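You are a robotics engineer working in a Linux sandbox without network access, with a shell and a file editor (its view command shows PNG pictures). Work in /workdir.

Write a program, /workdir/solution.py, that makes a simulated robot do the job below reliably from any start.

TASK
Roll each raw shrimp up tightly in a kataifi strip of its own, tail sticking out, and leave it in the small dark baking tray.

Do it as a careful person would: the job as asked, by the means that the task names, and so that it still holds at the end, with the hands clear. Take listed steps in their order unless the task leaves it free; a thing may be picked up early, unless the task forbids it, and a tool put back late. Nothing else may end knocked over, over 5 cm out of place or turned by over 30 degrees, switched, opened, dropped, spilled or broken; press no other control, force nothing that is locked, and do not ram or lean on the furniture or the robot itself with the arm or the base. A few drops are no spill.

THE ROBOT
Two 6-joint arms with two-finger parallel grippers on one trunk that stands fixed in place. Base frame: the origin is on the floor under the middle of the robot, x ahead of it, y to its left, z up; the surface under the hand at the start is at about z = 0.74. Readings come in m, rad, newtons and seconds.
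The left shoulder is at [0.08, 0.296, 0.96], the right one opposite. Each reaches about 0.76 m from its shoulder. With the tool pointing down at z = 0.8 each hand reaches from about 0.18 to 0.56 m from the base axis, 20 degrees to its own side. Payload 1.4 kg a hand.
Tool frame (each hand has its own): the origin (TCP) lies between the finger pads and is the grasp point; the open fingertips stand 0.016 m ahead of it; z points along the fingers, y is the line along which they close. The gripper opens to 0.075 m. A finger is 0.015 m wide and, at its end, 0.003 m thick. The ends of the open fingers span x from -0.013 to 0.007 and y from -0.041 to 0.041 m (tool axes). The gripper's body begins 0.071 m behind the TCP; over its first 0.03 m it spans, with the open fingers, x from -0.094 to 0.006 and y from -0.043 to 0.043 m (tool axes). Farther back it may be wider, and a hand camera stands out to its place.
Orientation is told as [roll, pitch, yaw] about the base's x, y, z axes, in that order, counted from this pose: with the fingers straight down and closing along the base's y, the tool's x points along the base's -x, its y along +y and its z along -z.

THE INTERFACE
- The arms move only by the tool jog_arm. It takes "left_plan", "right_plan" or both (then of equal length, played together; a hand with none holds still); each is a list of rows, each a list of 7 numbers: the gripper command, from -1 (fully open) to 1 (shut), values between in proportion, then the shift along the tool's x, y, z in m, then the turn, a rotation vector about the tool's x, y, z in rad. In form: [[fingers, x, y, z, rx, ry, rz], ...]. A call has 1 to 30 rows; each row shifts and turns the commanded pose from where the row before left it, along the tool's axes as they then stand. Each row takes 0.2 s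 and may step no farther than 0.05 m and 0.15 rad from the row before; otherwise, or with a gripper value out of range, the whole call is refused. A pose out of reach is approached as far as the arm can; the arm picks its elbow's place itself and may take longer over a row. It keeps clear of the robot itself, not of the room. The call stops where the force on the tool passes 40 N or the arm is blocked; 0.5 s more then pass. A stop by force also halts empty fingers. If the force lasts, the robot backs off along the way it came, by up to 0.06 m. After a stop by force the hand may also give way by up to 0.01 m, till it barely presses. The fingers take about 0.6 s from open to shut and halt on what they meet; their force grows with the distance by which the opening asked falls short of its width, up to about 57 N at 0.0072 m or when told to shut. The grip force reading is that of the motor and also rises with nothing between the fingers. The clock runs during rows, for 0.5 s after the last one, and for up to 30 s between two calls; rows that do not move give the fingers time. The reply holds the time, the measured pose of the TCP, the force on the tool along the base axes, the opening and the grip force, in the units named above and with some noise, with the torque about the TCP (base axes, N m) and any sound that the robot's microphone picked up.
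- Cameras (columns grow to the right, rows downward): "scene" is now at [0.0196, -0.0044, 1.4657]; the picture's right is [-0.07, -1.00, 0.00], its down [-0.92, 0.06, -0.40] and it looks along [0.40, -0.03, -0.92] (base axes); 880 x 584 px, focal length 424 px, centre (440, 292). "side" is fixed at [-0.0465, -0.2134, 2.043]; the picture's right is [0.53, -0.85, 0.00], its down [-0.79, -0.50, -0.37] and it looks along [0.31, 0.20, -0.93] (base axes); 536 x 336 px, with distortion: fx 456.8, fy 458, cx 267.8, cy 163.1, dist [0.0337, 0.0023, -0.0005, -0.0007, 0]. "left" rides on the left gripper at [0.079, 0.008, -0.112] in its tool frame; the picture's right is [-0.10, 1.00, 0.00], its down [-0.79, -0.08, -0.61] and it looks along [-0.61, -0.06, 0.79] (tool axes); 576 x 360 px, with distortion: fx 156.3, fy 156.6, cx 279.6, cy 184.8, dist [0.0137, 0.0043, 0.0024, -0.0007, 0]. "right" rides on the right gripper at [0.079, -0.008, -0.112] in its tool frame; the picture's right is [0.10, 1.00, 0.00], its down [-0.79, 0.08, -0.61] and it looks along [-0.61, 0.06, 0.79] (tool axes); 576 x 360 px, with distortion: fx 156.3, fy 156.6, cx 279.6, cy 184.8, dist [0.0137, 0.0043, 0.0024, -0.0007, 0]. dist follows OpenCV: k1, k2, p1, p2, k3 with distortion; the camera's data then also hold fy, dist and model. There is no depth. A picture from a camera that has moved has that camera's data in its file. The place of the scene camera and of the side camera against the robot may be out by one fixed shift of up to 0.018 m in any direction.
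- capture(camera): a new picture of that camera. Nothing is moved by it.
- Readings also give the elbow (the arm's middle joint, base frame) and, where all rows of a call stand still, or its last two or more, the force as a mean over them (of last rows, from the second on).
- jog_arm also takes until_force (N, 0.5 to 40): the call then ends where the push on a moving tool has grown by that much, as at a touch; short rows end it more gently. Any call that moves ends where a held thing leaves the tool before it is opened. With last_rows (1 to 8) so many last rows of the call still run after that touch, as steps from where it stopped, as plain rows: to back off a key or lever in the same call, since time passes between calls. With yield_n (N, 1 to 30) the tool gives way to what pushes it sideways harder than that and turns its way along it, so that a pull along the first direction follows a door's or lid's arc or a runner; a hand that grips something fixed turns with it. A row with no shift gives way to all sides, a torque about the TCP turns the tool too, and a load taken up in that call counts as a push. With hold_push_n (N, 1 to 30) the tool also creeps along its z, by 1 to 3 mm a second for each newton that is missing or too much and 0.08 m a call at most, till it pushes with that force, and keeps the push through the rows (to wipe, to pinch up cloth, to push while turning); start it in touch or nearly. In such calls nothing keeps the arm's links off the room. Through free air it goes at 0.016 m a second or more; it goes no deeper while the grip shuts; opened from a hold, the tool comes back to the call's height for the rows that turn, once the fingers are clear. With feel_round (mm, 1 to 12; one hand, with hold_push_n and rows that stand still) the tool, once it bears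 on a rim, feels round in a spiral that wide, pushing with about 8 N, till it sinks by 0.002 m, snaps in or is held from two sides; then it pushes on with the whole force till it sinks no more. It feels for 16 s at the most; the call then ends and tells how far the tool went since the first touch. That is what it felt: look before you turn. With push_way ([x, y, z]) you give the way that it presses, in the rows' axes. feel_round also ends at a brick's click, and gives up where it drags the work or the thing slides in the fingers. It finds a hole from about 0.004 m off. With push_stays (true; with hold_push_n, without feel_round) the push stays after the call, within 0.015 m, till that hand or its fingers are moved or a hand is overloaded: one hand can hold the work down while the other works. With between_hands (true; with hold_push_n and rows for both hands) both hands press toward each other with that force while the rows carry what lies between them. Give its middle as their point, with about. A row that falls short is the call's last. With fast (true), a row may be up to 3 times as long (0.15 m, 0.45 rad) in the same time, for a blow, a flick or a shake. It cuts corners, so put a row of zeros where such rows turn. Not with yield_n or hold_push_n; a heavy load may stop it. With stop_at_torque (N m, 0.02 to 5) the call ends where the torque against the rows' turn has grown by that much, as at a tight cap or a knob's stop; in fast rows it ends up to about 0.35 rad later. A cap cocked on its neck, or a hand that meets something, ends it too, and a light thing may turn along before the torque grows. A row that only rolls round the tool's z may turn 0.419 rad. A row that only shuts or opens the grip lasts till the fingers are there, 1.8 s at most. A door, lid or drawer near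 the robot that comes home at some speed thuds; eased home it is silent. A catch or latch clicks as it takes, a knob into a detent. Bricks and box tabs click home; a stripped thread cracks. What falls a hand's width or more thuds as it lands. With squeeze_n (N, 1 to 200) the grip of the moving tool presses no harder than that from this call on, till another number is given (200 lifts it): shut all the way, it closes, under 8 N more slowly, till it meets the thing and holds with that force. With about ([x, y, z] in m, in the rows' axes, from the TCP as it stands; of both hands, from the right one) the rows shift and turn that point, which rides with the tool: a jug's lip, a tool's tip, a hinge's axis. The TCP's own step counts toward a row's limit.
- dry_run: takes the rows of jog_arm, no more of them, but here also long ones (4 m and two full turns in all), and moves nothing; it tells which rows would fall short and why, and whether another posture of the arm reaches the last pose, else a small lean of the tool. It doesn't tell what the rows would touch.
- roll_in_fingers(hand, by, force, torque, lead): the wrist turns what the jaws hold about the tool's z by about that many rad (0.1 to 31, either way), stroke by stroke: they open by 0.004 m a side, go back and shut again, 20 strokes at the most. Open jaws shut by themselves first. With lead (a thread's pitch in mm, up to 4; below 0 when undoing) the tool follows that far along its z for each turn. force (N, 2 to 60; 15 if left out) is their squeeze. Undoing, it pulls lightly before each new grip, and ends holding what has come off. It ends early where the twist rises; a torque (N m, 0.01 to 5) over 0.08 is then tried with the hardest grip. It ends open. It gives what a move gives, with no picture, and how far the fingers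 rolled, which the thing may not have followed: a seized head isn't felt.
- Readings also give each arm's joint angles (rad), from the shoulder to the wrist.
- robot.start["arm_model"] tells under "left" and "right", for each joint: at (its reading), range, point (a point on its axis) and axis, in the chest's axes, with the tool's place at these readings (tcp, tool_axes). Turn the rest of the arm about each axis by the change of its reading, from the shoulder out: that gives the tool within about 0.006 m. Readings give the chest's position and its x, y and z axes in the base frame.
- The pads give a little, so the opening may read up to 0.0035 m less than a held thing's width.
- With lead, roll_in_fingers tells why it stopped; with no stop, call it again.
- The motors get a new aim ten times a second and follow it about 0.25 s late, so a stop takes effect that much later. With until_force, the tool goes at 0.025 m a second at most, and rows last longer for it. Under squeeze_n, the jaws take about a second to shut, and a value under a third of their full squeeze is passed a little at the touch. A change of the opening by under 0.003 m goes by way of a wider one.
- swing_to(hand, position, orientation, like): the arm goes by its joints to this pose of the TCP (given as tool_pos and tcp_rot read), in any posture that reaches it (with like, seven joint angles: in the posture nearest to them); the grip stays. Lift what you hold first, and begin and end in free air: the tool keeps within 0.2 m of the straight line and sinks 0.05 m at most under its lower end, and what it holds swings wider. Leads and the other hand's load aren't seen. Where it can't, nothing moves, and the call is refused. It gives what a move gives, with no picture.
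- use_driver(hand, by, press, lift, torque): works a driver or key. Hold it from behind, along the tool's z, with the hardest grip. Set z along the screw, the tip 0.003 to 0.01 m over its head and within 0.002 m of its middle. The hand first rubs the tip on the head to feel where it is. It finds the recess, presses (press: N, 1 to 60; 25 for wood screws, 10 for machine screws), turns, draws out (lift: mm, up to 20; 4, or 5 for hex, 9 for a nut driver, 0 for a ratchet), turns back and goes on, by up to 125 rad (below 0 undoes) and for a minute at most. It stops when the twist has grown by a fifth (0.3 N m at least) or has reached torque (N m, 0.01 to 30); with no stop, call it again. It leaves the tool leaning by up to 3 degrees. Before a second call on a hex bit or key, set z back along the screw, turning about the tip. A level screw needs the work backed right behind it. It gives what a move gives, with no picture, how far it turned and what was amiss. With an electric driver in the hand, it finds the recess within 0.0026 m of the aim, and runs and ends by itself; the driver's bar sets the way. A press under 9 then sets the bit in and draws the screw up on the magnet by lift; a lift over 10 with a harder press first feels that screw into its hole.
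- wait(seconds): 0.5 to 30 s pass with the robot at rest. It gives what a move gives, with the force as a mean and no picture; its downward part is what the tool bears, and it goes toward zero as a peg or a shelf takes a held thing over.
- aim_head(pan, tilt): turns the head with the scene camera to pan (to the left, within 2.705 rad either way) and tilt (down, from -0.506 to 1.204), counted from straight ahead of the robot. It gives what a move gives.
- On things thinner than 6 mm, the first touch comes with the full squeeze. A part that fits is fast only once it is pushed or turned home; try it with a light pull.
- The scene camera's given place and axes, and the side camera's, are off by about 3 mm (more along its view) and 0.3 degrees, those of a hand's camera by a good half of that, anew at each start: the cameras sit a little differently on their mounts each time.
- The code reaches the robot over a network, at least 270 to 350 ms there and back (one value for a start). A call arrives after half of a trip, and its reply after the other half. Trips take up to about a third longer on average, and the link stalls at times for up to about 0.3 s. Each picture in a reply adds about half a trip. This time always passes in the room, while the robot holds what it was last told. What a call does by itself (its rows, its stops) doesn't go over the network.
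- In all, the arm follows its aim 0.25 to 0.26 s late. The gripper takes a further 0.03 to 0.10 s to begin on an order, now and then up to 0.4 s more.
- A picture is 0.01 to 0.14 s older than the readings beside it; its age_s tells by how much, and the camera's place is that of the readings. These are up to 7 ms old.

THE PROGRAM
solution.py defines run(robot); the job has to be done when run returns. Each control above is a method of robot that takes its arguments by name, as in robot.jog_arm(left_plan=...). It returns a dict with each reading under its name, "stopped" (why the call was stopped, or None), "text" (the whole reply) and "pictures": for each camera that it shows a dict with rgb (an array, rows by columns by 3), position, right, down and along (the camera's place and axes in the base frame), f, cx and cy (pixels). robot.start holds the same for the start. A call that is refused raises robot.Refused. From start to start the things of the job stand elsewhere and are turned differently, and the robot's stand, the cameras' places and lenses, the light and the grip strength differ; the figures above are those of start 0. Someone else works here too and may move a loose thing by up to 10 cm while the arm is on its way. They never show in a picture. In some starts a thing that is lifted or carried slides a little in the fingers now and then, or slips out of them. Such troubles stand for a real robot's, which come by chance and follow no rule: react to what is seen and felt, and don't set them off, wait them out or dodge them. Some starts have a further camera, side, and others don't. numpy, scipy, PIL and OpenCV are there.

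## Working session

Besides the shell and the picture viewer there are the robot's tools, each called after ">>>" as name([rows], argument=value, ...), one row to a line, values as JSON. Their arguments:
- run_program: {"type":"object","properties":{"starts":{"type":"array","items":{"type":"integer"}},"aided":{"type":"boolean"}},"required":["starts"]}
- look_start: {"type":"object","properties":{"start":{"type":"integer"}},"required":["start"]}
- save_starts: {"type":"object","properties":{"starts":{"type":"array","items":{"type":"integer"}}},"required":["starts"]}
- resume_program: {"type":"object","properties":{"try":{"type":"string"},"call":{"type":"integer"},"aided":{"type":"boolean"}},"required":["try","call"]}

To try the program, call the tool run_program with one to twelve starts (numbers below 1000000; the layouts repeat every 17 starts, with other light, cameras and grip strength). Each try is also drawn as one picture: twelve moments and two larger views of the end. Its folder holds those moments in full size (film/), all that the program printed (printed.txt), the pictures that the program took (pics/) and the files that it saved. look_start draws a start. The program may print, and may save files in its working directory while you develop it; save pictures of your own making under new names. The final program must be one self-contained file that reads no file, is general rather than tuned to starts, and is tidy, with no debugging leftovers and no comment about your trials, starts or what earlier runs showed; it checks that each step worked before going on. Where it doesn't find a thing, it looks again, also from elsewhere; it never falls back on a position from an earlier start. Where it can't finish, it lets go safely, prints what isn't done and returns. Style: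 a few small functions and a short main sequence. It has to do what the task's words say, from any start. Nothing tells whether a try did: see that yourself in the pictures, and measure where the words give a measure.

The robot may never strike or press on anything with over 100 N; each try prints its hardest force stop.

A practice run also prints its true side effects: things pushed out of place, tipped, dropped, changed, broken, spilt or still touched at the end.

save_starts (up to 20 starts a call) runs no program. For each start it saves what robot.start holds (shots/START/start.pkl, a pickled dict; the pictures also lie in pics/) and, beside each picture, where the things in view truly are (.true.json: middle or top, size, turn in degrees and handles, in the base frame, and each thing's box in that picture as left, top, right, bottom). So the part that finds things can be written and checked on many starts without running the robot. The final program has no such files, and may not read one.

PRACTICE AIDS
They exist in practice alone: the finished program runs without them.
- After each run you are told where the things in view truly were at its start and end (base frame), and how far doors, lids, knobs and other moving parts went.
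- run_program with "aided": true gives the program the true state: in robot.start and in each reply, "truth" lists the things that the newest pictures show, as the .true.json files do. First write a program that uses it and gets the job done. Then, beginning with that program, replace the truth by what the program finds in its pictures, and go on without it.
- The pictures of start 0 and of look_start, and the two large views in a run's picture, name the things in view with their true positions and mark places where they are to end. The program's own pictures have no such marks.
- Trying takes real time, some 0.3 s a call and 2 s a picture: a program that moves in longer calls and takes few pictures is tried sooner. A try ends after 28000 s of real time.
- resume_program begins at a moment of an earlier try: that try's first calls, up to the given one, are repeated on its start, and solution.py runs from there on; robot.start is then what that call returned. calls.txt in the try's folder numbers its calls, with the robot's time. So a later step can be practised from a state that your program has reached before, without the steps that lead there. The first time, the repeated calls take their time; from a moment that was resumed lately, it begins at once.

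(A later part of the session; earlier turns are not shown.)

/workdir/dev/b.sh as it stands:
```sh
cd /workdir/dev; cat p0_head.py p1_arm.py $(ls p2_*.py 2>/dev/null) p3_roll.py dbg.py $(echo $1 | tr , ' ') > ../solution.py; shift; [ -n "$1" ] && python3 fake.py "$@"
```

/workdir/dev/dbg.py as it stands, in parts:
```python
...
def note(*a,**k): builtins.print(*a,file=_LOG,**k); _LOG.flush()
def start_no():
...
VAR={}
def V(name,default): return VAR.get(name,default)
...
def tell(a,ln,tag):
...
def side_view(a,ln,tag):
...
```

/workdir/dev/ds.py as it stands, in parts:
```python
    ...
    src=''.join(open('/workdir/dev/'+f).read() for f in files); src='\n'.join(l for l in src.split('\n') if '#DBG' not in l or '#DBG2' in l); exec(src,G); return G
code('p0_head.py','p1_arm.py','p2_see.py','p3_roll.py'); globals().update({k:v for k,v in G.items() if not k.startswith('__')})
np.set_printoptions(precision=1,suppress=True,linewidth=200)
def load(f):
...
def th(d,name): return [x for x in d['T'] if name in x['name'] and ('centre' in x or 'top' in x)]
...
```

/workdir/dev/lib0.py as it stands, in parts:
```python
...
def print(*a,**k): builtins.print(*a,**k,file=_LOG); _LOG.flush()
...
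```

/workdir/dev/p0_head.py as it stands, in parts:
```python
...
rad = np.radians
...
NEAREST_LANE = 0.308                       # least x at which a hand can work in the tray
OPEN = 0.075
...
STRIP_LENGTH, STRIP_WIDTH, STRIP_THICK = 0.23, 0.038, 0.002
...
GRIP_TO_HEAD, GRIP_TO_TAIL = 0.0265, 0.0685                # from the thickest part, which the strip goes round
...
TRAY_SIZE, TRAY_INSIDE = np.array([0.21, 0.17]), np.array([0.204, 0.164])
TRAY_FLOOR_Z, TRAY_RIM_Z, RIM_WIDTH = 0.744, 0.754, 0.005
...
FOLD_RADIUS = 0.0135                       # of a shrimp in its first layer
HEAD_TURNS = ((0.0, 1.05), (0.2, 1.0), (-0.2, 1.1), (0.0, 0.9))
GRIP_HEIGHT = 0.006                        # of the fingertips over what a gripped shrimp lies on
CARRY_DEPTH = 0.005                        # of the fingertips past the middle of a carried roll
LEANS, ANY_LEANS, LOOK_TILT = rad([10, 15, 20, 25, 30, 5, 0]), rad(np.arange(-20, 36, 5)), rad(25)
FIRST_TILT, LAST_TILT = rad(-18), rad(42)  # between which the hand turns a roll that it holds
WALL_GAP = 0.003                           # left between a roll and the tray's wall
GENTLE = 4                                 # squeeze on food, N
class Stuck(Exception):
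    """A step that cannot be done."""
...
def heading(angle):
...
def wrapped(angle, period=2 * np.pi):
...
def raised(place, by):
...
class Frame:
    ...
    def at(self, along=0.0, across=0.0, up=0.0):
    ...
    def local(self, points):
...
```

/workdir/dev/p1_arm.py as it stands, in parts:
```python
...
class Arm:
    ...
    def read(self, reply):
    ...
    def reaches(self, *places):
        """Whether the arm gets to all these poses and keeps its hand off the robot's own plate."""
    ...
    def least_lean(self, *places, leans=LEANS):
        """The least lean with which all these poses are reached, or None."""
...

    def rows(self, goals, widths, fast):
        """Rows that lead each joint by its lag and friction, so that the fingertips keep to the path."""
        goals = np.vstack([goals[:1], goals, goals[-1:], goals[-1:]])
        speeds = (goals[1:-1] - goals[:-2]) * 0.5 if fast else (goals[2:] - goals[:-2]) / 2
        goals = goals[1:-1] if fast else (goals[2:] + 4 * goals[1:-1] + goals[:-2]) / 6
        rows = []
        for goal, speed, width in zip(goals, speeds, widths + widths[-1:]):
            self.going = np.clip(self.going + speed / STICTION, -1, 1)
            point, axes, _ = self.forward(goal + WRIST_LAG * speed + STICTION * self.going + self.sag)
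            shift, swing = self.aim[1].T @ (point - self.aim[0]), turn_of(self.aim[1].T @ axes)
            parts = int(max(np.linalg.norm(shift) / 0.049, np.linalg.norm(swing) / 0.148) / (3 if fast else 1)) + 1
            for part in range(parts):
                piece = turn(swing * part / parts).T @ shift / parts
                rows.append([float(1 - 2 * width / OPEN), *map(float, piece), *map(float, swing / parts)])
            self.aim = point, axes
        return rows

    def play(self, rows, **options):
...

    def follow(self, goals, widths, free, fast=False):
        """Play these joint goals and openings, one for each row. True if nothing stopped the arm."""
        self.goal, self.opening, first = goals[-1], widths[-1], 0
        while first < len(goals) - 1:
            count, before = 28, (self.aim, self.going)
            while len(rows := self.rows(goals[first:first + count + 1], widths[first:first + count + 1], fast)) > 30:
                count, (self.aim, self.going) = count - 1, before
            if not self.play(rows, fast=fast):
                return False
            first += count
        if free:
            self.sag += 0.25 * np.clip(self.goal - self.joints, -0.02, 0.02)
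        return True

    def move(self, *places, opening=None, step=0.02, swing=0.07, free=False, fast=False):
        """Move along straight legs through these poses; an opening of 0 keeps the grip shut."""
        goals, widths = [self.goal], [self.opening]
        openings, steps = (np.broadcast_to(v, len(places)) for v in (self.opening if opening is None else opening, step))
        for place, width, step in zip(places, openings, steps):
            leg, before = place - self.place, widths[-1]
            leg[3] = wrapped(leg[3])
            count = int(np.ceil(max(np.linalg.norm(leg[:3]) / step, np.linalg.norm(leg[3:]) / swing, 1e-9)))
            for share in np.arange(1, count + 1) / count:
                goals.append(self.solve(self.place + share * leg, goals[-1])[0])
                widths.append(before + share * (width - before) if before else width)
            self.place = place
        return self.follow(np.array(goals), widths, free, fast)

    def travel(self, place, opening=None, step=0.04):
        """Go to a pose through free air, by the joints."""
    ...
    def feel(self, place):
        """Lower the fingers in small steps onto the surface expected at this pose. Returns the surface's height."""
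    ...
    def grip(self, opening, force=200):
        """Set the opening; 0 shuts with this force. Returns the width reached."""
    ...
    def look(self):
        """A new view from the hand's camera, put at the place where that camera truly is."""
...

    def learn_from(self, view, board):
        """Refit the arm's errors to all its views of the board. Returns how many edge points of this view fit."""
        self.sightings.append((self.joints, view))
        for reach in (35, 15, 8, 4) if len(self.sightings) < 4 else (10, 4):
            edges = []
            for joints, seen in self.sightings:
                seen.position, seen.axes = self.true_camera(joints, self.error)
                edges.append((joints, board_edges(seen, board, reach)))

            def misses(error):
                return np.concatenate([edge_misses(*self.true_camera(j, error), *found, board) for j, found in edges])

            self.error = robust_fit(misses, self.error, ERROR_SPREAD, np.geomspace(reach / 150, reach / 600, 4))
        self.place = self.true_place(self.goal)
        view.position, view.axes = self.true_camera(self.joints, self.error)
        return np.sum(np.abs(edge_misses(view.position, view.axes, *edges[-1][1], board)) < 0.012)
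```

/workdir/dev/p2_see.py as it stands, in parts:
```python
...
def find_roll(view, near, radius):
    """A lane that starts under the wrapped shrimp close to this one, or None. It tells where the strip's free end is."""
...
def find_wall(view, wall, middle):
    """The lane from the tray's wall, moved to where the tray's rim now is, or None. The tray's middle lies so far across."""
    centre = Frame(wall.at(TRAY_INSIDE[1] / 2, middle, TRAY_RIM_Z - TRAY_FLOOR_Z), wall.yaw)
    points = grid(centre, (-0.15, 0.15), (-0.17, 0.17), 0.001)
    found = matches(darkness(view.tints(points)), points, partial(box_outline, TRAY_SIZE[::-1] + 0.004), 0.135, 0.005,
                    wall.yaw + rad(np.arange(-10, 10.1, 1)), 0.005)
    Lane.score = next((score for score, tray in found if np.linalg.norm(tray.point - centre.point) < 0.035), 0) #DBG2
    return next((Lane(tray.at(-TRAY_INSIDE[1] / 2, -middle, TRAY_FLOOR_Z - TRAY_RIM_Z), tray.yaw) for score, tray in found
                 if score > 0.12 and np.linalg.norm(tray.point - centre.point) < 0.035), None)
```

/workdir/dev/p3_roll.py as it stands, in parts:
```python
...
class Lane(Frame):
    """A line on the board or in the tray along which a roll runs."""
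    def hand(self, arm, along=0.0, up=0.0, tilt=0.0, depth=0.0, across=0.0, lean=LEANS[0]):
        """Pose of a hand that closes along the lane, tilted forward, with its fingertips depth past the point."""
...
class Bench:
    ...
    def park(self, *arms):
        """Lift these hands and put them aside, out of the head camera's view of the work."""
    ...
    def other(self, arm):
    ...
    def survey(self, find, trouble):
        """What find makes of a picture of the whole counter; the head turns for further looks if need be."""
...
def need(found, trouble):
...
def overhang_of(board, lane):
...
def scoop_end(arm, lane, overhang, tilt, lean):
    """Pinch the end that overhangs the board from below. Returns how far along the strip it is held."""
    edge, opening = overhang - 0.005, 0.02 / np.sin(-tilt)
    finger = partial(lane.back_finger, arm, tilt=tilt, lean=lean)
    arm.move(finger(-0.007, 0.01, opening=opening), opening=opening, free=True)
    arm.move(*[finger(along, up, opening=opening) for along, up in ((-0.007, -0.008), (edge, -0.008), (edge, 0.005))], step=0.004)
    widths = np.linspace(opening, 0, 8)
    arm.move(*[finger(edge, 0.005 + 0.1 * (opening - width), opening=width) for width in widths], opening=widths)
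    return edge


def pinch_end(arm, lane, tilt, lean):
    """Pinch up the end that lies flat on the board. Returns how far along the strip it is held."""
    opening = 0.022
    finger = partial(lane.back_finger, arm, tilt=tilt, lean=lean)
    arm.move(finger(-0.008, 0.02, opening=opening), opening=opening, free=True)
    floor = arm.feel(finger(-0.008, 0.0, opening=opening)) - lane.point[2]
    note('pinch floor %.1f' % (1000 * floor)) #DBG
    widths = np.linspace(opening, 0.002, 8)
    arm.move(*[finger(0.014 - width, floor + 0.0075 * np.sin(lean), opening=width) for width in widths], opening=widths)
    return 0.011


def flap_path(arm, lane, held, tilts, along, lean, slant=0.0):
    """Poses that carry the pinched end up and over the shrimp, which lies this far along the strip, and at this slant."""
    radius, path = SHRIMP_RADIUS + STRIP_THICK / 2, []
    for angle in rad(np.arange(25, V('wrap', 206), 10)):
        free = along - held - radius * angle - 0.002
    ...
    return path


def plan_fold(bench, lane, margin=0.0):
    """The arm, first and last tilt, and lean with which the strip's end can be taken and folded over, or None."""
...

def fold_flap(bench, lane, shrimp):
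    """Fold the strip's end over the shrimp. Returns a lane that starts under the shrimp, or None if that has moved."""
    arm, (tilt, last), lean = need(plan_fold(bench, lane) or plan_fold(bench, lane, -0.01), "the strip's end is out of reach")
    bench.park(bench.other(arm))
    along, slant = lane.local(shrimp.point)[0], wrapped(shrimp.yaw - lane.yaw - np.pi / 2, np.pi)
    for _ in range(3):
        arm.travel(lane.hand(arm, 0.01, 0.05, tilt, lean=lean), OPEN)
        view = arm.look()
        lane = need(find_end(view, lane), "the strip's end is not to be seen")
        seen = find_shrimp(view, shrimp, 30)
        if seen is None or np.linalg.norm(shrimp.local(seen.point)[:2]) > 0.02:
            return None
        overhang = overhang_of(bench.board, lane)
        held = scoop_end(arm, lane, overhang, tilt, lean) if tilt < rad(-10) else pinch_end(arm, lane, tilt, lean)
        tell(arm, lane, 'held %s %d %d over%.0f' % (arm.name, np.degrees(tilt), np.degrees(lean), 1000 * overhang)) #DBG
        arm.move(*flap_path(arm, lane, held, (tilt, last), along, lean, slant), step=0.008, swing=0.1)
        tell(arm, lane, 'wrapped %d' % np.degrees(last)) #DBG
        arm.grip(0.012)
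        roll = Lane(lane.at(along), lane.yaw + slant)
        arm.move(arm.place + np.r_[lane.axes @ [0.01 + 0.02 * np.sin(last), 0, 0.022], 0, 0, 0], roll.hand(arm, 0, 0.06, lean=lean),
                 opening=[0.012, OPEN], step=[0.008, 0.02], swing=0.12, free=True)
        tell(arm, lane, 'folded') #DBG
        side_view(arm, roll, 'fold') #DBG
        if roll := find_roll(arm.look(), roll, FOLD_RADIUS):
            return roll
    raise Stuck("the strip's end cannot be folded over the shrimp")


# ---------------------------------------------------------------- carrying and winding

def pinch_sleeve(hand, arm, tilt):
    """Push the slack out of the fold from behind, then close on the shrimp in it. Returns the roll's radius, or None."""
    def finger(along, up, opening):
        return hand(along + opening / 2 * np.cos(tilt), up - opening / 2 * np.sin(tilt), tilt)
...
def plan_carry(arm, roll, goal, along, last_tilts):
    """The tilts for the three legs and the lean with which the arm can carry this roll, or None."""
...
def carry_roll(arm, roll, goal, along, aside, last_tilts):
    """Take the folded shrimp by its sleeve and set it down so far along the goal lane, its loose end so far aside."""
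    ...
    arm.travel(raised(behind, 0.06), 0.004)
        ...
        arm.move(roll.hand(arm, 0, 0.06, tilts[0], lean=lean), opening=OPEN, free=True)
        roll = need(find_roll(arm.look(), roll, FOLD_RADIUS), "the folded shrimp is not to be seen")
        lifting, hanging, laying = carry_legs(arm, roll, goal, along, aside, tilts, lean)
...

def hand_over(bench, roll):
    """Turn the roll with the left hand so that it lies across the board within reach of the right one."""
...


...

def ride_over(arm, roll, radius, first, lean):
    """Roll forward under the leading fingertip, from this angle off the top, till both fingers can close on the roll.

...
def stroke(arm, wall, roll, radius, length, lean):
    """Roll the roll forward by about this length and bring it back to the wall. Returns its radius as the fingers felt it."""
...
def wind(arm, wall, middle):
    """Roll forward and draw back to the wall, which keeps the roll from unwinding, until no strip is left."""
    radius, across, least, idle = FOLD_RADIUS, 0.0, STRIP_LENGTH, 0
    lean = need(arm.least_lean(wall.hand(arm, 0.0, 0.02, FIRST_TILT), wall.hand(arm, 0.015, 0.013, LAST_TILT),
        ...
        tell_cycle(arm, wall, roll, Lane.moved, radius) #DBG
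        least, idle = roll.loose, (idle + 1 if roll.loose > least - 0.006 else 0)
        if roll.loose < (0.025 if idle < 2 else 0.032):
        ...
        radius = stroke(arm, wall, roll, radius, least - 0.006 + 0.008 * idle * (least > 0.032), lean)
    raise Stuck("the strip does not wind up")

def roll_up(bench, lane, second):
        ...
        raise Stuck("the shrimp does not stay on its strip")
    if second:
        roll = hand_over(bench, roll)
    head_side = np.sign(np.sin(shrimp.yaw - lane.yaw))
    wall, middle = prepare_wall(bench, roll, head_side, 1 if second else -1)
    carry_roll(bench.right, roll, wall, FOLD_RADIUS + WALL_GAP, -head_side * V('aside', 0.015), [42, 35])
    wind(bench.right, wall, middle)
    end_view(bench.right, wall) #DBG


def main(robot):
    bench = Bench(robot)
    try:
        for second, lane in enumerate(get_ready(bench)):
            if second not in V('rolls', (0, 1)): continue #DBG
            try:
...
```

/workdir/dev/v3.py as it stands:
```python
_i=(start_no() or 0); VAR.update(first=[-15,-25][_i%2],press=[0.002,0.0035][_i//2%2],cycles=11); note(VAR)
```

View /workdir/v/a.png

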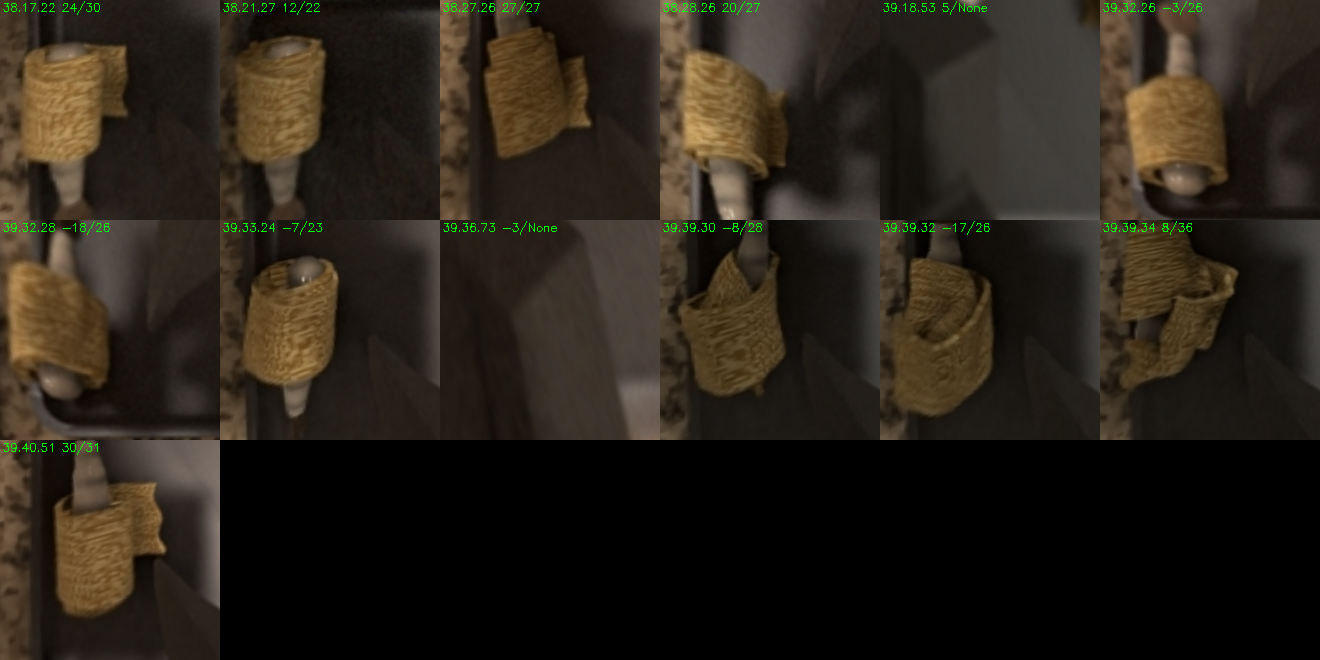

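```bash
cd /workdir/dev; cat > t1.py <<'E'
from ds import *
first=True
for run in sorted(glob.glob('/workdir/runs/03[89]_start*')):
    f=sorted(glob.glob(run+'/d*_scene.pkl'))[-1]; d=load(f)
    S=[s for s in th(d,'strip')]
    if first: print(S[1]); first=False
    print(run[-11:],[(np.round(np.array(s['size'])*1000).astype(int).tolist(),round(1000*(s['centre'][2]-0.744)),s.get('open',s.get('lying_open'))) for s in S if max(s['size'])<0.08],end='; ')
E
python3 t1.py
```

```text
{'name': 'buttered kataifi strip', 'centre': [0.3, -0.307, 0.762], 'corners': [[0.321, -0.291, 0.762], [0.278, -0.292, 0.759], [0.281, -0.322, 0.765], [0.319, -0.324, 0.757]], 'top_z': 0.78, 'own_corners': [[0.318, -0.303, 0.745], [0.281, -0.303, 0.745], [0.278, -0.305, 0.774], [0.317, -0.302, 0.773]], 'lies_open': 0.19}Traceback (most recent call last):
  File "/workdir/dev/t1.py", line 7, in <module>
    print(run[-11:],[(np.round(np.array(s['size'])*1000).astype(int).tolist(),round(1000*(s['centre'][2]-0.744)),s.get('open',s.get('lying_open'))) for s in S if max(s['size'])<0.08],end='; ')
                                                                                                                                                                      ~^^^^^^^^
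KeyError: 'size'
```

```bash
cd /workdir/dev; cat > fin.py <<'E'
from ds import *
for run in sorted(glob.glob('/workdir/runs/%s_start*'%sys.argv[1])):
    f=sorted(glob.glob(run+'/d*_scene.pkl'))[-1]; d=load(f); o=[]
    for s in th(d,'strip'):
        c=np.array(s['corners']); 
        if s['lies_open']<0.4: o.append('%dx%d h%d %d%%'%(1000*np.ptp(c[:,0]),1000*np.ptp(c[:,1]),1000*(s['top_z']-0.744),100*s['lies_open']))
    print(run.split('start')[-1],o,end='; ')
E
python3 fin.py 038; echo; python3 fin.py 039
```

```text
17 ['42x33 h36 19%']; 18 []; 19 ['59x34 h37 25%']; 20 ['69x34 h33 30%']; 21 ['46x34 h34 22%']; 22 ['46x30 h35 21%']; 23 ['44x36 h34 23%']; 24 ['74x35 h36 31%']; 25 ['77x73 h31 38%']; 27 ['67x28 h34 27%']; 28 ['44x35 h35 22%']; 29 []; 
18 ['50x65 h27 36%', '40x42 h38 22%']; 25 ['51x41 h37 23%']; 26 []; 29 ['52x39 h35 25%']; 30 []; 31 []; 32 ['43x37 h36 20%']; 33 ['42x38 h35 21%', '50x45 h36 22%']; 34 ['48x39 h36 24%', '48x49 h34 22%']; 36 ['72x27 h38 26%', '51x38 h33 25%']; 39 []; 40 ['48x36 h36 24%', '61x36 h35 26%']; 
```

```bash
cd /workdir/dev; cat > ed.py <<'E'
def sub(f,a,b):
    p=open(f).read(); assert p.count(a)==1,(f,a,p.count(a)); open(f,'w').write(p.replace(a,b))
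def between(f,a,b,new):
    p=open(f).read(); i=p.index(a); j=p.index(b,i+1) if b else len(p); open(f,'w').write(p[:i]+new+p[j:])
E
python3 - <<'E'
from ed import *
sub('p2_see.py',"if score > 0.12 and np.linalg","if score > 0.1 and np.linalg")
# arm: go on after a false alarm, seek
between('p1_arm.py',"            if not self.play(rows, fast=fast):","        if free:",'''            if not self.play(rows, fast=fast):
                if not (thin and "left the tool" in (self.reply["stopped"] or "")):
                    return False
                count = 1 + np.abs(goals[first:first + count] - self.joints).sum(1).argmin()
            first += count
        self.goal, self.place = goals[-1], place
''')
between('p1_arm.py',"    def follow(self, goals","        while first",'''    def follow(self, goals, widths, free, thin=False):
        """Play these joint goals and openings, one for each row. True if nothing stopped the arm.

        A thin thing shifts in the fingers without being lost, so a stop for that reason does not end the move."""
        self.opening, place, first = widths[-1], self.place, 0
''')
p=open('p1_arm.py').read()
p=p.replace("widths[first:first + count + 1], fast)","widths[first:first + count + 1])").replace("self.play(rows, fast=fast)","self.play(rows)")
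p=p.replace("def rows(self, goals, widths, fast):","def rows(self, goals, widths):")
p=p.replace("speeds = (goals[1:-1] - goals[:-2]) * 0.5 if fast else (goals[2:] - goals[:-2]) / 2","speeds = (goals[2:] - goals[:-2]) / 2")
p=p.replace("goals = goals[1:-1] if fast else (goals[2:] + 4 * goals[1:-1] + goals[:-2]) / 6","goals = (goals[2:] + 4 * goals[1:-1] + goals[:-2]) / 6")
p=p.replace(" / (3 if fast else 1)) + 1",") + 1").replace("free=False, fast=False):","free=False, thin=False):").replace("widths, free, fast)","widths, free, thin)")
p=p.replace('''    def learn_from(''','''    def seek(self, find, *hints):
        """What find makes of the hand's view, or None. The hand rises and shifts for further looks if need be."""
        home, found = self.place, find(self.look(), *hints)
        for shift in OTHER_VIEWS:
            if not found and self.reaches(place := home + np.r_[shift, 0, 0, 0]):
                self.move(place, free=True)
                found = find(self.look(), *hints)
        return found

    def learn_from(''')
open('p1_arm.py','w').write(p)
sub('p0_head.py',"GRIP_HEIGHT = ","OTHER_VIEWS = ((0, 0, 0.02), (0.02, 0.015, 0.03), (-0.015, -0.02, 0.03))        # shifts of a hand that looks again\nGRIP_HEIGHT = ")

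f='p3_roll.py'
between(f,"def pinch_end(","def flap_path",'''def pinch_end(arm, lane, press, tilt, lean):
    """Pinch up the end that lies flat on the board. Returns how far along the strip it is held."""
    opening = 0.022
    finger = partial(lane.back_finger, arm, tilt=tilt, lean=lean)
    arm.move(finger(-0.008, 0.02, opening=opening), opening=opening, free=True)
    floor = arm.feel(finger(-0.008, 0.0, opening=opening)) - lane.point[2] - press
    note('pinch floor %.1f' % (1000 * floor)) #DBG
    widths = np.linspace(opening, 0, 8)
    arm.move(*[finger(0.014 - width, floor + 0.0075 * np.sin(lean), opening=width) for width in widths], opening=widths, thin=True)
    return 0.011


''')
sub(f,"0.1 * (opening - width), opening=width) for width in widths], opening=widths)","0.1 * (opening - width), opening=width) for width in widths], opening=widths,\n             thin=True)")
between(f,"def fold_flap(","# -----",'''def fold_flap(bench, lane, shrimp):
    """Fold the strip's end over the shrimp. Returns a lane that starts under the shrimp, or None if that has moved."""
    arm, (tilt, last), lean = need(plan_fold(bench, lane) or plan_fold(bench, lane, -0.01), "the strip's end is out of reach")
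    bench.park(bench.other(arm))
    along, slant = lane.local(shrimp.point)[0], wrapped(shrimp.yaw - lane.yaw - np.pi / 2, np.pi)
    for attempt in range(5):
        arm.travel(lane.hand(arm, 0.01, 0.05, tilt, lean=lean), OPEN)
        lane = need(arm.seek(find_end, lane), "the strip's end is not to be seen")
        seen = arm.seek(find_shrimp, shrimp, 30)
        note('again', seen and (shrimp.local(seen.point)[:2] * 1000).round(), seen and np.degrees(wrapped(seen.yaw - shrimp.yaw)).round()) #DBG
        if seen is None or np.linalg.norm(shrimp.local(seen.point)[:2]) > 0.02 or np.cos(seen.yaw - shrimp.yaw) < 0.97:
            return None
        overhang = overhang_of(bench.board, lane)
        held = scoop_end(arm, lane, overhang, tilt, lean) if tilt < rad(-10) else pinch_end(arm, lane, 0.0007 * attempt, tilt, lean)
        tell(arm, lane, 'held %s %d %d over%.0f W%.1f' % (arm.name, np.degrees(tilt), np.degrees(lean), 1000 * overhang, 1000 * arm.width)) #DBG
        if arm.width < 0.0007:
            arm.move(raised(arm.place, 0.03), opening=0.02)
            continue
        arm.move(*flap_path(arm, lane, held, (tilt, last), along, lean, slant), step=0.008, swing=0.1, thin=True)
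        tell(arm, lane, 'wrapped %d W%.1f' % (np.degrees(last), 1000 * arm.width)) #DBG
        arm.grip(0.012)
        roll = Lane(lane.at(along), lane.yaw + slant)
        arm.move(arm.place + np.r_[lane.axes @ [0.01 + 0.02 * np.sin(last), 0, 0.022], 0, 0, 0], roll.hand(arm, 0, 0.06, lean=lean),
                 opening=[0.012, OPEN], step=[0.008, 0.02], swing=0.12, free=True)
        tell(arm, lane, 'folded') #DBG
        side_view(arm, roll, 'fold') #DBG
        seen = arm.seek(find_roll, roll, FOLD_RADIUS)
        if seen and roll.local(seen.point)[0] > -0.025:
            return seen
    raise Stuck("the strip's end cannot be folded over the shrimp")


''')
sub(f,"roll = need(find_roll(arm.look(), roll, FOLD_RADIUS), \"the folded shrimp is not to be seen\")","roll = need(arm.seek(find_roll, roll, FOLD_RADIUS), \"the folded shrimp is not to be seen\")")
between(f,"def hand_over(","def ride_over(",'''def hand_over(bench, roll, wall):
    """Turn the roll with the left hand so that it lies across the board, where the right one can take it to the wall."""
    left, right, board = bench.left, bench.right, bench.board
    yaw, tilts = wrapped(roll.yaw + np.pi / 2), [-10, 5, 20]
    goals = [Lane(board.at(max(-0.06, 0.33 - board.point[0])) - back * heading(yaw), yaw) for back in (0.02, 0.05, 0.08, -0.01, -0.04)]
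    for tray_tilts, goal in product((SETTING_TILTS[:1], SETTING_TILTS), goals):
        if plan_carry(left, roll, goal, 0.0, tilts) and all(plan_carry(right, goal, wall, along, tray_tilts) for along in (0.005, 0.03)):
            bench.park(right)
            carry_roll(left, roll, goal, 0.0, 0.0, tilts)
            return goal
    raise Stuck("no place on the board is within reach of both hands")


def choose_wall(bench, yaw, head_side, end):
    """A lane from the side wall of the tray that suits the right hand's hold on a roll with this heading, near one end."""
    tray = bench.survey(find_tray, "the tray is not to be seen")
    yaw = tray.yaw + np.pi / 2 * np.sign(np.sin(yaw - Lane(tray.point, yaw).hand(bench.right)[3]))
    tail_out = head_side * end * np.sin(tray.yaw - yaw) < 0
    room = TRAY_INSIDE[0] / 2 - 0.012 - (GRIP_TO_TAIL if tail_out else GRIP_TO_HEAD + 0.009)
    wall = Lane(tray.at(max(end * room, NEAREST_LANE - tray.point[0])) - heading(yaw) * TRAY_INSIDE[1] / 2, yaw)
    return wall, wall.local(tray.point)[1]


def measure_wall(arm, wall, middle):
    """The lane from the wall as it is seen and felt from close by, or None if the tray is not there."""
    lean = need(arm.least_lean(wall.hand(arm, 0.04), wall.hand(arm, 0.04, 0.06)), "the tray is out of reach")
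    arm.travel(wall.hand(arm, FOLD_RADIUS, FOLD_RADIUS, LOOK_TILT, -0.06, lean=lean), 0.06)
    if (wall := arm.seek(find_wall, wall, middle)) is None:
        return None
    spot = wall.hand(arm, 0.04, lean=lean)
    arm.move(raised(spot, 0.04), opening=0.004, swing=0.12, free=True)
    wall.point[2] = arm.feel(spot)
    note('tray floor %.1f' % (1000 * (wall.point[2] - TRAY_FLOOR_Z))) #DBG
    arm.move(raised(spot, 0.03), wall.hand(arm, FOLD_RADIUS, FOLD_RADIUS, LOOK_TILT, -0.035, lean=lean), opening=0.06, free=True)
    wall = find_wall(arm.look(), wall, middle) or wall
    arm.move(raised(arm.place, 0.03))
    return wall


''')
between(f,"    radius, across, least, idle = FOLD_RADIUS","    lean = need","    radius, across, before, idle = FOLD_RADIUS, 0.0, STRIP_LENGTH, 0\n")
between(f,"        least, idle = roll.loose,","    raise Stuck(\"the strip does not wind",'''        if roll.loose < (0.022 if before > 0.056 else 0.032):
            return
        before, idle = roll.loose, (idle + 1 if roll.loose > before - 0.006 else 0)
        along, across, _ = wall.local(roll.point)
        roll = Lane(wall.at(max(along + 0.003, radius), across), wall.yaw)
        radius = stroke(arm, wall, roll, radius, before - 0.008 + 0.008 * idle, lean)
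''')
between(f,"    if second:\n        roll = hand_over","    wind(bench.right",'''    head_side = np.sign(np.sin(shrimp.yaw - lane.yaw))
    for _ in range(3):
        wall, middle = choose_wall(bench, roll.yaw + second * np.pi / 2, head_side, 1 if second else -1)
        if wall := measure_wall(bench.right, wall, middle):
            break
    else:
        raise Stuck("the tray is not to be seen from close by")
    if second:
        roll = hand_over(bench, roll, wall)
        bench.park(bench.left)
    carry_roll(bench.right, roll, wall, FOLD_RADIUS + WALL_GAP, -head_side * V('aside', 0.012), SETTING_TILTS)
''')
sub('p0_head.py',"WALL_GAP = ","SETTING_TILTS = (42, 35, 28)               # degrees by which the hand tilts forward to set a roll at the wall\nWALL_GAP = ")
open('v3.py','w').write("_i=(start_no() or 0); VAR.update(flap=[0.072,0.076][_i%2],press=0.003,cycles=10); note(VAR)\n")
E
cat stub.py; sed -n '/def follow/,/def move/p' p1_arm.py
```

```text
def find_board(view):
    bd=things(SPY[0],'board')[0]; return Frame([*bd['centre'][:2],BOARD_Z],wrapped(rad(bd['yaw']+90),np.pi))
def find_strips(view,board):
    return [Frame([*k.mean(0)[:2],BOARD_Z],np.arctan2(*(k[1]-k[0])[1::-1])) for k in {tuple(strip_ends(s).mean(0).round(2)):strip_ends(s) for s in things(SPY[0],'strip')}.values()]
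def find_tray(view,board):
    t=things(SPY[0],'tray')[0]; return Frame([*t.get('centre',t.get('top'))[:2],TRAY_FLOOR_Z],wrapped(rad(t['yaw']+90),np.pi))
_used=[]
def find_bare_shrimps(view,board):
    c=sorted(things(SPY[0],'raw'),key=lambda t:t['centre'][0])[len(_used)%2:]; _used.append(1)
    return [(0.7,Frame([*grip_point(t)[:2],COUNTER_Z+0.003],rad(t['yaw']))) for t in c]
def find_shrimp(view,near,swing): return near
def find_end(view,lane): return lane
def find_roll(view,near,radius):
    r=Lane(near.point,near.yaw); _N[0]+=1; r.loose=0.05*(_N[0]%3); r.aside=0; return r
def find_wall(view,wall,middle): return wall
def strip_white(view,strips): return np.zeros(3)
Arm.learn_from=lambda a,v,b: (a.sightings.append((a.joints,v)),100)[1]
    def follow(self, goals, widths, free, thin=False):
        """Play these joint goals and openings, one for each row. True if nothing stopped the arm.

        A thin thing shifts in the fingers without being lost, so a stop for that reason does not end the move."""
        self.opening, place, first = widths[-1], self.place, 0
        while first < len(goals) - 1:
            count, before = 28, (self.aim, self.going)
            while len(rows := self.rows(goals[first:first + count + 1], widths[first:first + count + 1])) > 30:
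                count, (self.aim, self.going) = count - 1, before
            if not self.play(rows):
                if not (thin and "left the tool" in (self.reply["stopped"] or "")):
                    return False
                count = 1 + np.abs(goals[first:first + count] - self.joints).sum(1).argmin()
            first += count
        self.goal, self.place = goals[-1], place
        if free:
            self.sag += 0.25 * np.clip(self.goal - self.joints, -0.02, 0.02)
        return True

    def move(self, *places, opening=None, step=0.02, swing=0.07, free=False, thin=False):
```

```bash
cd /workdir/dev; python3 - <<'E'
from ed import *
f='p3_roll.py'
sub(f,"opening=widths,\n             thin=True)","opening=widths)")
sub(f,"for width in widths], opening=widths, thin=True)","for width in widths], opening=widths)")
E
grep -n "width" fake.py | head; sh b.sh v3.py,stub.py $(seq 0 16) 2>&1 | cut -c1-200
```

```text
23:            s.c[h]=p,R; s.st.update({h+'_joint angles':list(q),h+'_tool_pos':list(p),h+'_tcp_rot':list(rpy_of(R)),h+'_width':max(0.025 if r[0]==1 else 0,(1-r[0])/2*0.075)}); s.t+=0.2*len(pl)+0.8
== 0 time 324 way -1 t48|held R -5 5 over-215 W250|wrapped 40 W250|c R [-10  0 42 10]|held L -5 5 over-215 W250|wrapped 40 W250|c L [-10 -20 -10 10]|c R [-5 0 42 10]  
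== 1 time 356 way 1 t50|held R -40 5 over17 W250|wrapped 10 W250|c R [-15  0 42 10]|held L -40 5 over16 W250|wrapped 0 W250|c L [-15  0  5 10]|c R [-15 -20 42 10]  
== 2 time 349 way 1 t48|held R -40 5 over16 W250|wrapped 20 W250|c R [-15  0 42 10]|held L -40 5 over16 W250|wrapped -10 W250|c L [-15 20 20 10]|c R [-15  0 42 10]  
== 3 time 331 way -1 t51|held R -5 5 over-214 W250|wrapped 40 W250|c R [-10  0 42 10]|held L -5 5 over-214 W250|wrapped 40 W250|c L [-10 -20 -10 10]|c R [-5 0 42 15]  
== 4 time 329 way -1 t49|held R -5 5 over-215 W250|wrapped 40 W250|c R [-10  0 42 10]|held L -5 5 over-215 W250|wrapped 40 W250|c L [ -5 -20 -10 10]|c R [-5 0 42 10]  
== 5 time 349 way -1 t51|held R -5 5 over-215 W250|wrapped 40 W250|c R [-10  0 42 10]|held L -5 20 over-214 W250|wrapped 40 W250|c L [ -5 -20 -10 20]|c R [-10  0 42 10]  
== 6 time 358 way 1 t47|held L -40 25 over16 W250|wrapped 10 W250|c R [-15  0 42 10]|held R -35 20 over16 W250|wrapped 29 W250|c L [-15  0  5 10]|c R [-15  0 42 10]  
== 7 time 349 way 1 t49|held R -40 5 over15 W250|wrapped 20 W250|c R [-15  0 42 10]|held L -40 5 over16 W250|wrapped 0 W250|c L [-15  0  5 10]|c R [-15  0 42 10]  
== 8 time 345 way -1 t48|held R -5 5 over-214 W250|wrapped 40 W250|c R [-5 0 42 10]|held L -5 14 over-214 W250|wrapped 40 W250|c L [ -5 -35 -10 15]|c R [-15  0 42 10]  
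== 9 time 352 way -1 t49|held R -5 5 over-214 W250|wrapped 40 W250|c R [-5 0 42 10]|held L -5 14 over-213 W250|wrapped 40 W250|c L [ -5 -35 -10 15]|c R [-15  0 42 10]  
== 10 time 331 way -1 t51|held R -5 5 over-214 W250|wrapped 40 W250|c R [-10  0 42 10]|held L -5 5 over-214 W250|wrapped 40 W250|c L [-10 -35 -10 10]|c R [-15  0 42 10]  
== 11 time 356 way 1 t50|held R -40 5 over15 W250|wrapped 20 W250|c R [-15  0 42 10]|held R -40 5 over15 W250|wrapped 10 W250|c L [-15  0  5 10]|c R [-15  0 42 10]  
== 12 time 325 way 1 t47|held R -40 5 over15 W250|wrapped 0 W250|c R [-15  0 42 10]|held L -40 5 over16 W250|wrapped 20 W250|c L [-15  0 -10 10]|c R [-15 -20 42 10]  
== 13 time 316 way -1 t47|held L -5 5 over-214 W250|wrapped 40 W250|c R [-10  0 42 20]|held L -5 5 over-215 W250|wrapped 40 W250|c L [-10 -20 -10 10]|c R [-5 0 42 25]  
== 14 time 334 way -1 t51|held R -5 5 over-214 W250|wrapped 40 W250|c R [-10  0 42 10]|held L -5 5 over-214 W250|wrapped 40 W250|c L [-10 -35 -10 10]|c R [-10  0 42 10]  
== 15 time 336 way 1 t48|held R -40 5 over17 W250|wrapped 20 W250|c R [-15  0 42 10]|held L -40 5 over16 W250|wrapped 10 W250|c L [-15  0 -10 10]|c R [-15 -35 42 10]  
== 16 time 329 way -1 t48|held R -5 5 over-214 W250|wrapped 40 W250|c R [-15  0 42 10]|held L -5 5 over-214 W250|wrapped 40 W250|c L [-15 -20 -10 10]|c R [-10  0 42 10]  
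```

```bash
cd /workdir/dev; python3 - <<'E'
from ed import *
f='p3_roll.py'
between(f,"    goals = [Lane(board.at(max(-0.06","def choose_wall",'''    goals = [Lane(board.at(max(-0.06, 0.33 - board.point[0])) - back * heading(yaw), yaw) for back in (0.02, 0.05, 0.08, -0.01, -0.04)]

    def strain(goal):
        plans = plan_carry(left, roll, goal, 0.0, tilts), plan_carry(right, goal, wall, FOLD_RADIUS, SETTING_TILTS)
        return np.inf if None in plans else sum(max(lean, LEANS[0]) for _, lean in plans) - plans[1][0][2]

    goal = min(goals, key=strain)
    bench.park(right)
    carry_roll(left, roll, goal, 0.0, 0.0, tilts)
    bench.park(left)
    return goal


''')
sub(f,"        roll = hand_over(bench, roll, wall)\n        bench.park(bench.left)\n","        roll = hand_over(bench, roll, wall)\n")
E
time sh b.sh v3.py,stub.py 13 5 8 6 12 2>&1 | cut -c1-200; sh b.sh v3.py
```

```text
== 13 time 315 way -1 t47|held L -5 5 over-214 W250|wrapped 40 W250|c R [-10  0 42 20]|held L -5 5 over-215 W250|wrapped 40 W250|c L [-10 -20 -10 10]|c R [-5 0 42 15]  
== 5 time 349 way -1 t51|held R -5 5 over-215 W250|wrapped 40 W250|c R [-10  0 42 10]|held L -5 20 over-214 W250|wrapped 40 W250|c L [ -5 -20 -10 20]|c R [-10  0 42 10]  
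== 8 time 345 way -1 t48|held R -5 5 over-214 W250|wrapped 40 W250|c R [-5 0 42 10]|held L -5 14 over-214 W250|wrapped 40 W250|c L [ -5 -35 -10 15]|c R [-15  0 42 10]  
== 6 time 358 way 1 t47|held L -40 25 over16 W250|wrapped 10 W250|c R [-15  0 42 10]|held R -35 20 over16 W250|wrapped 29 W250|c L [-15  0  5 10]|c R [-15  0 42 10]  
== 12 time 325 way 1 t47|held R -40 5 over15 W250|wrapped 0 W250|c R [-15  0 42 10]|held L -40 5 over16 W250|wrapped 20 W250|c L [-15  0 -10 10]|c R [-15 -20 42 10]  
real	0m9.290s
user	0m9.318s
sys	0m0.069s
```

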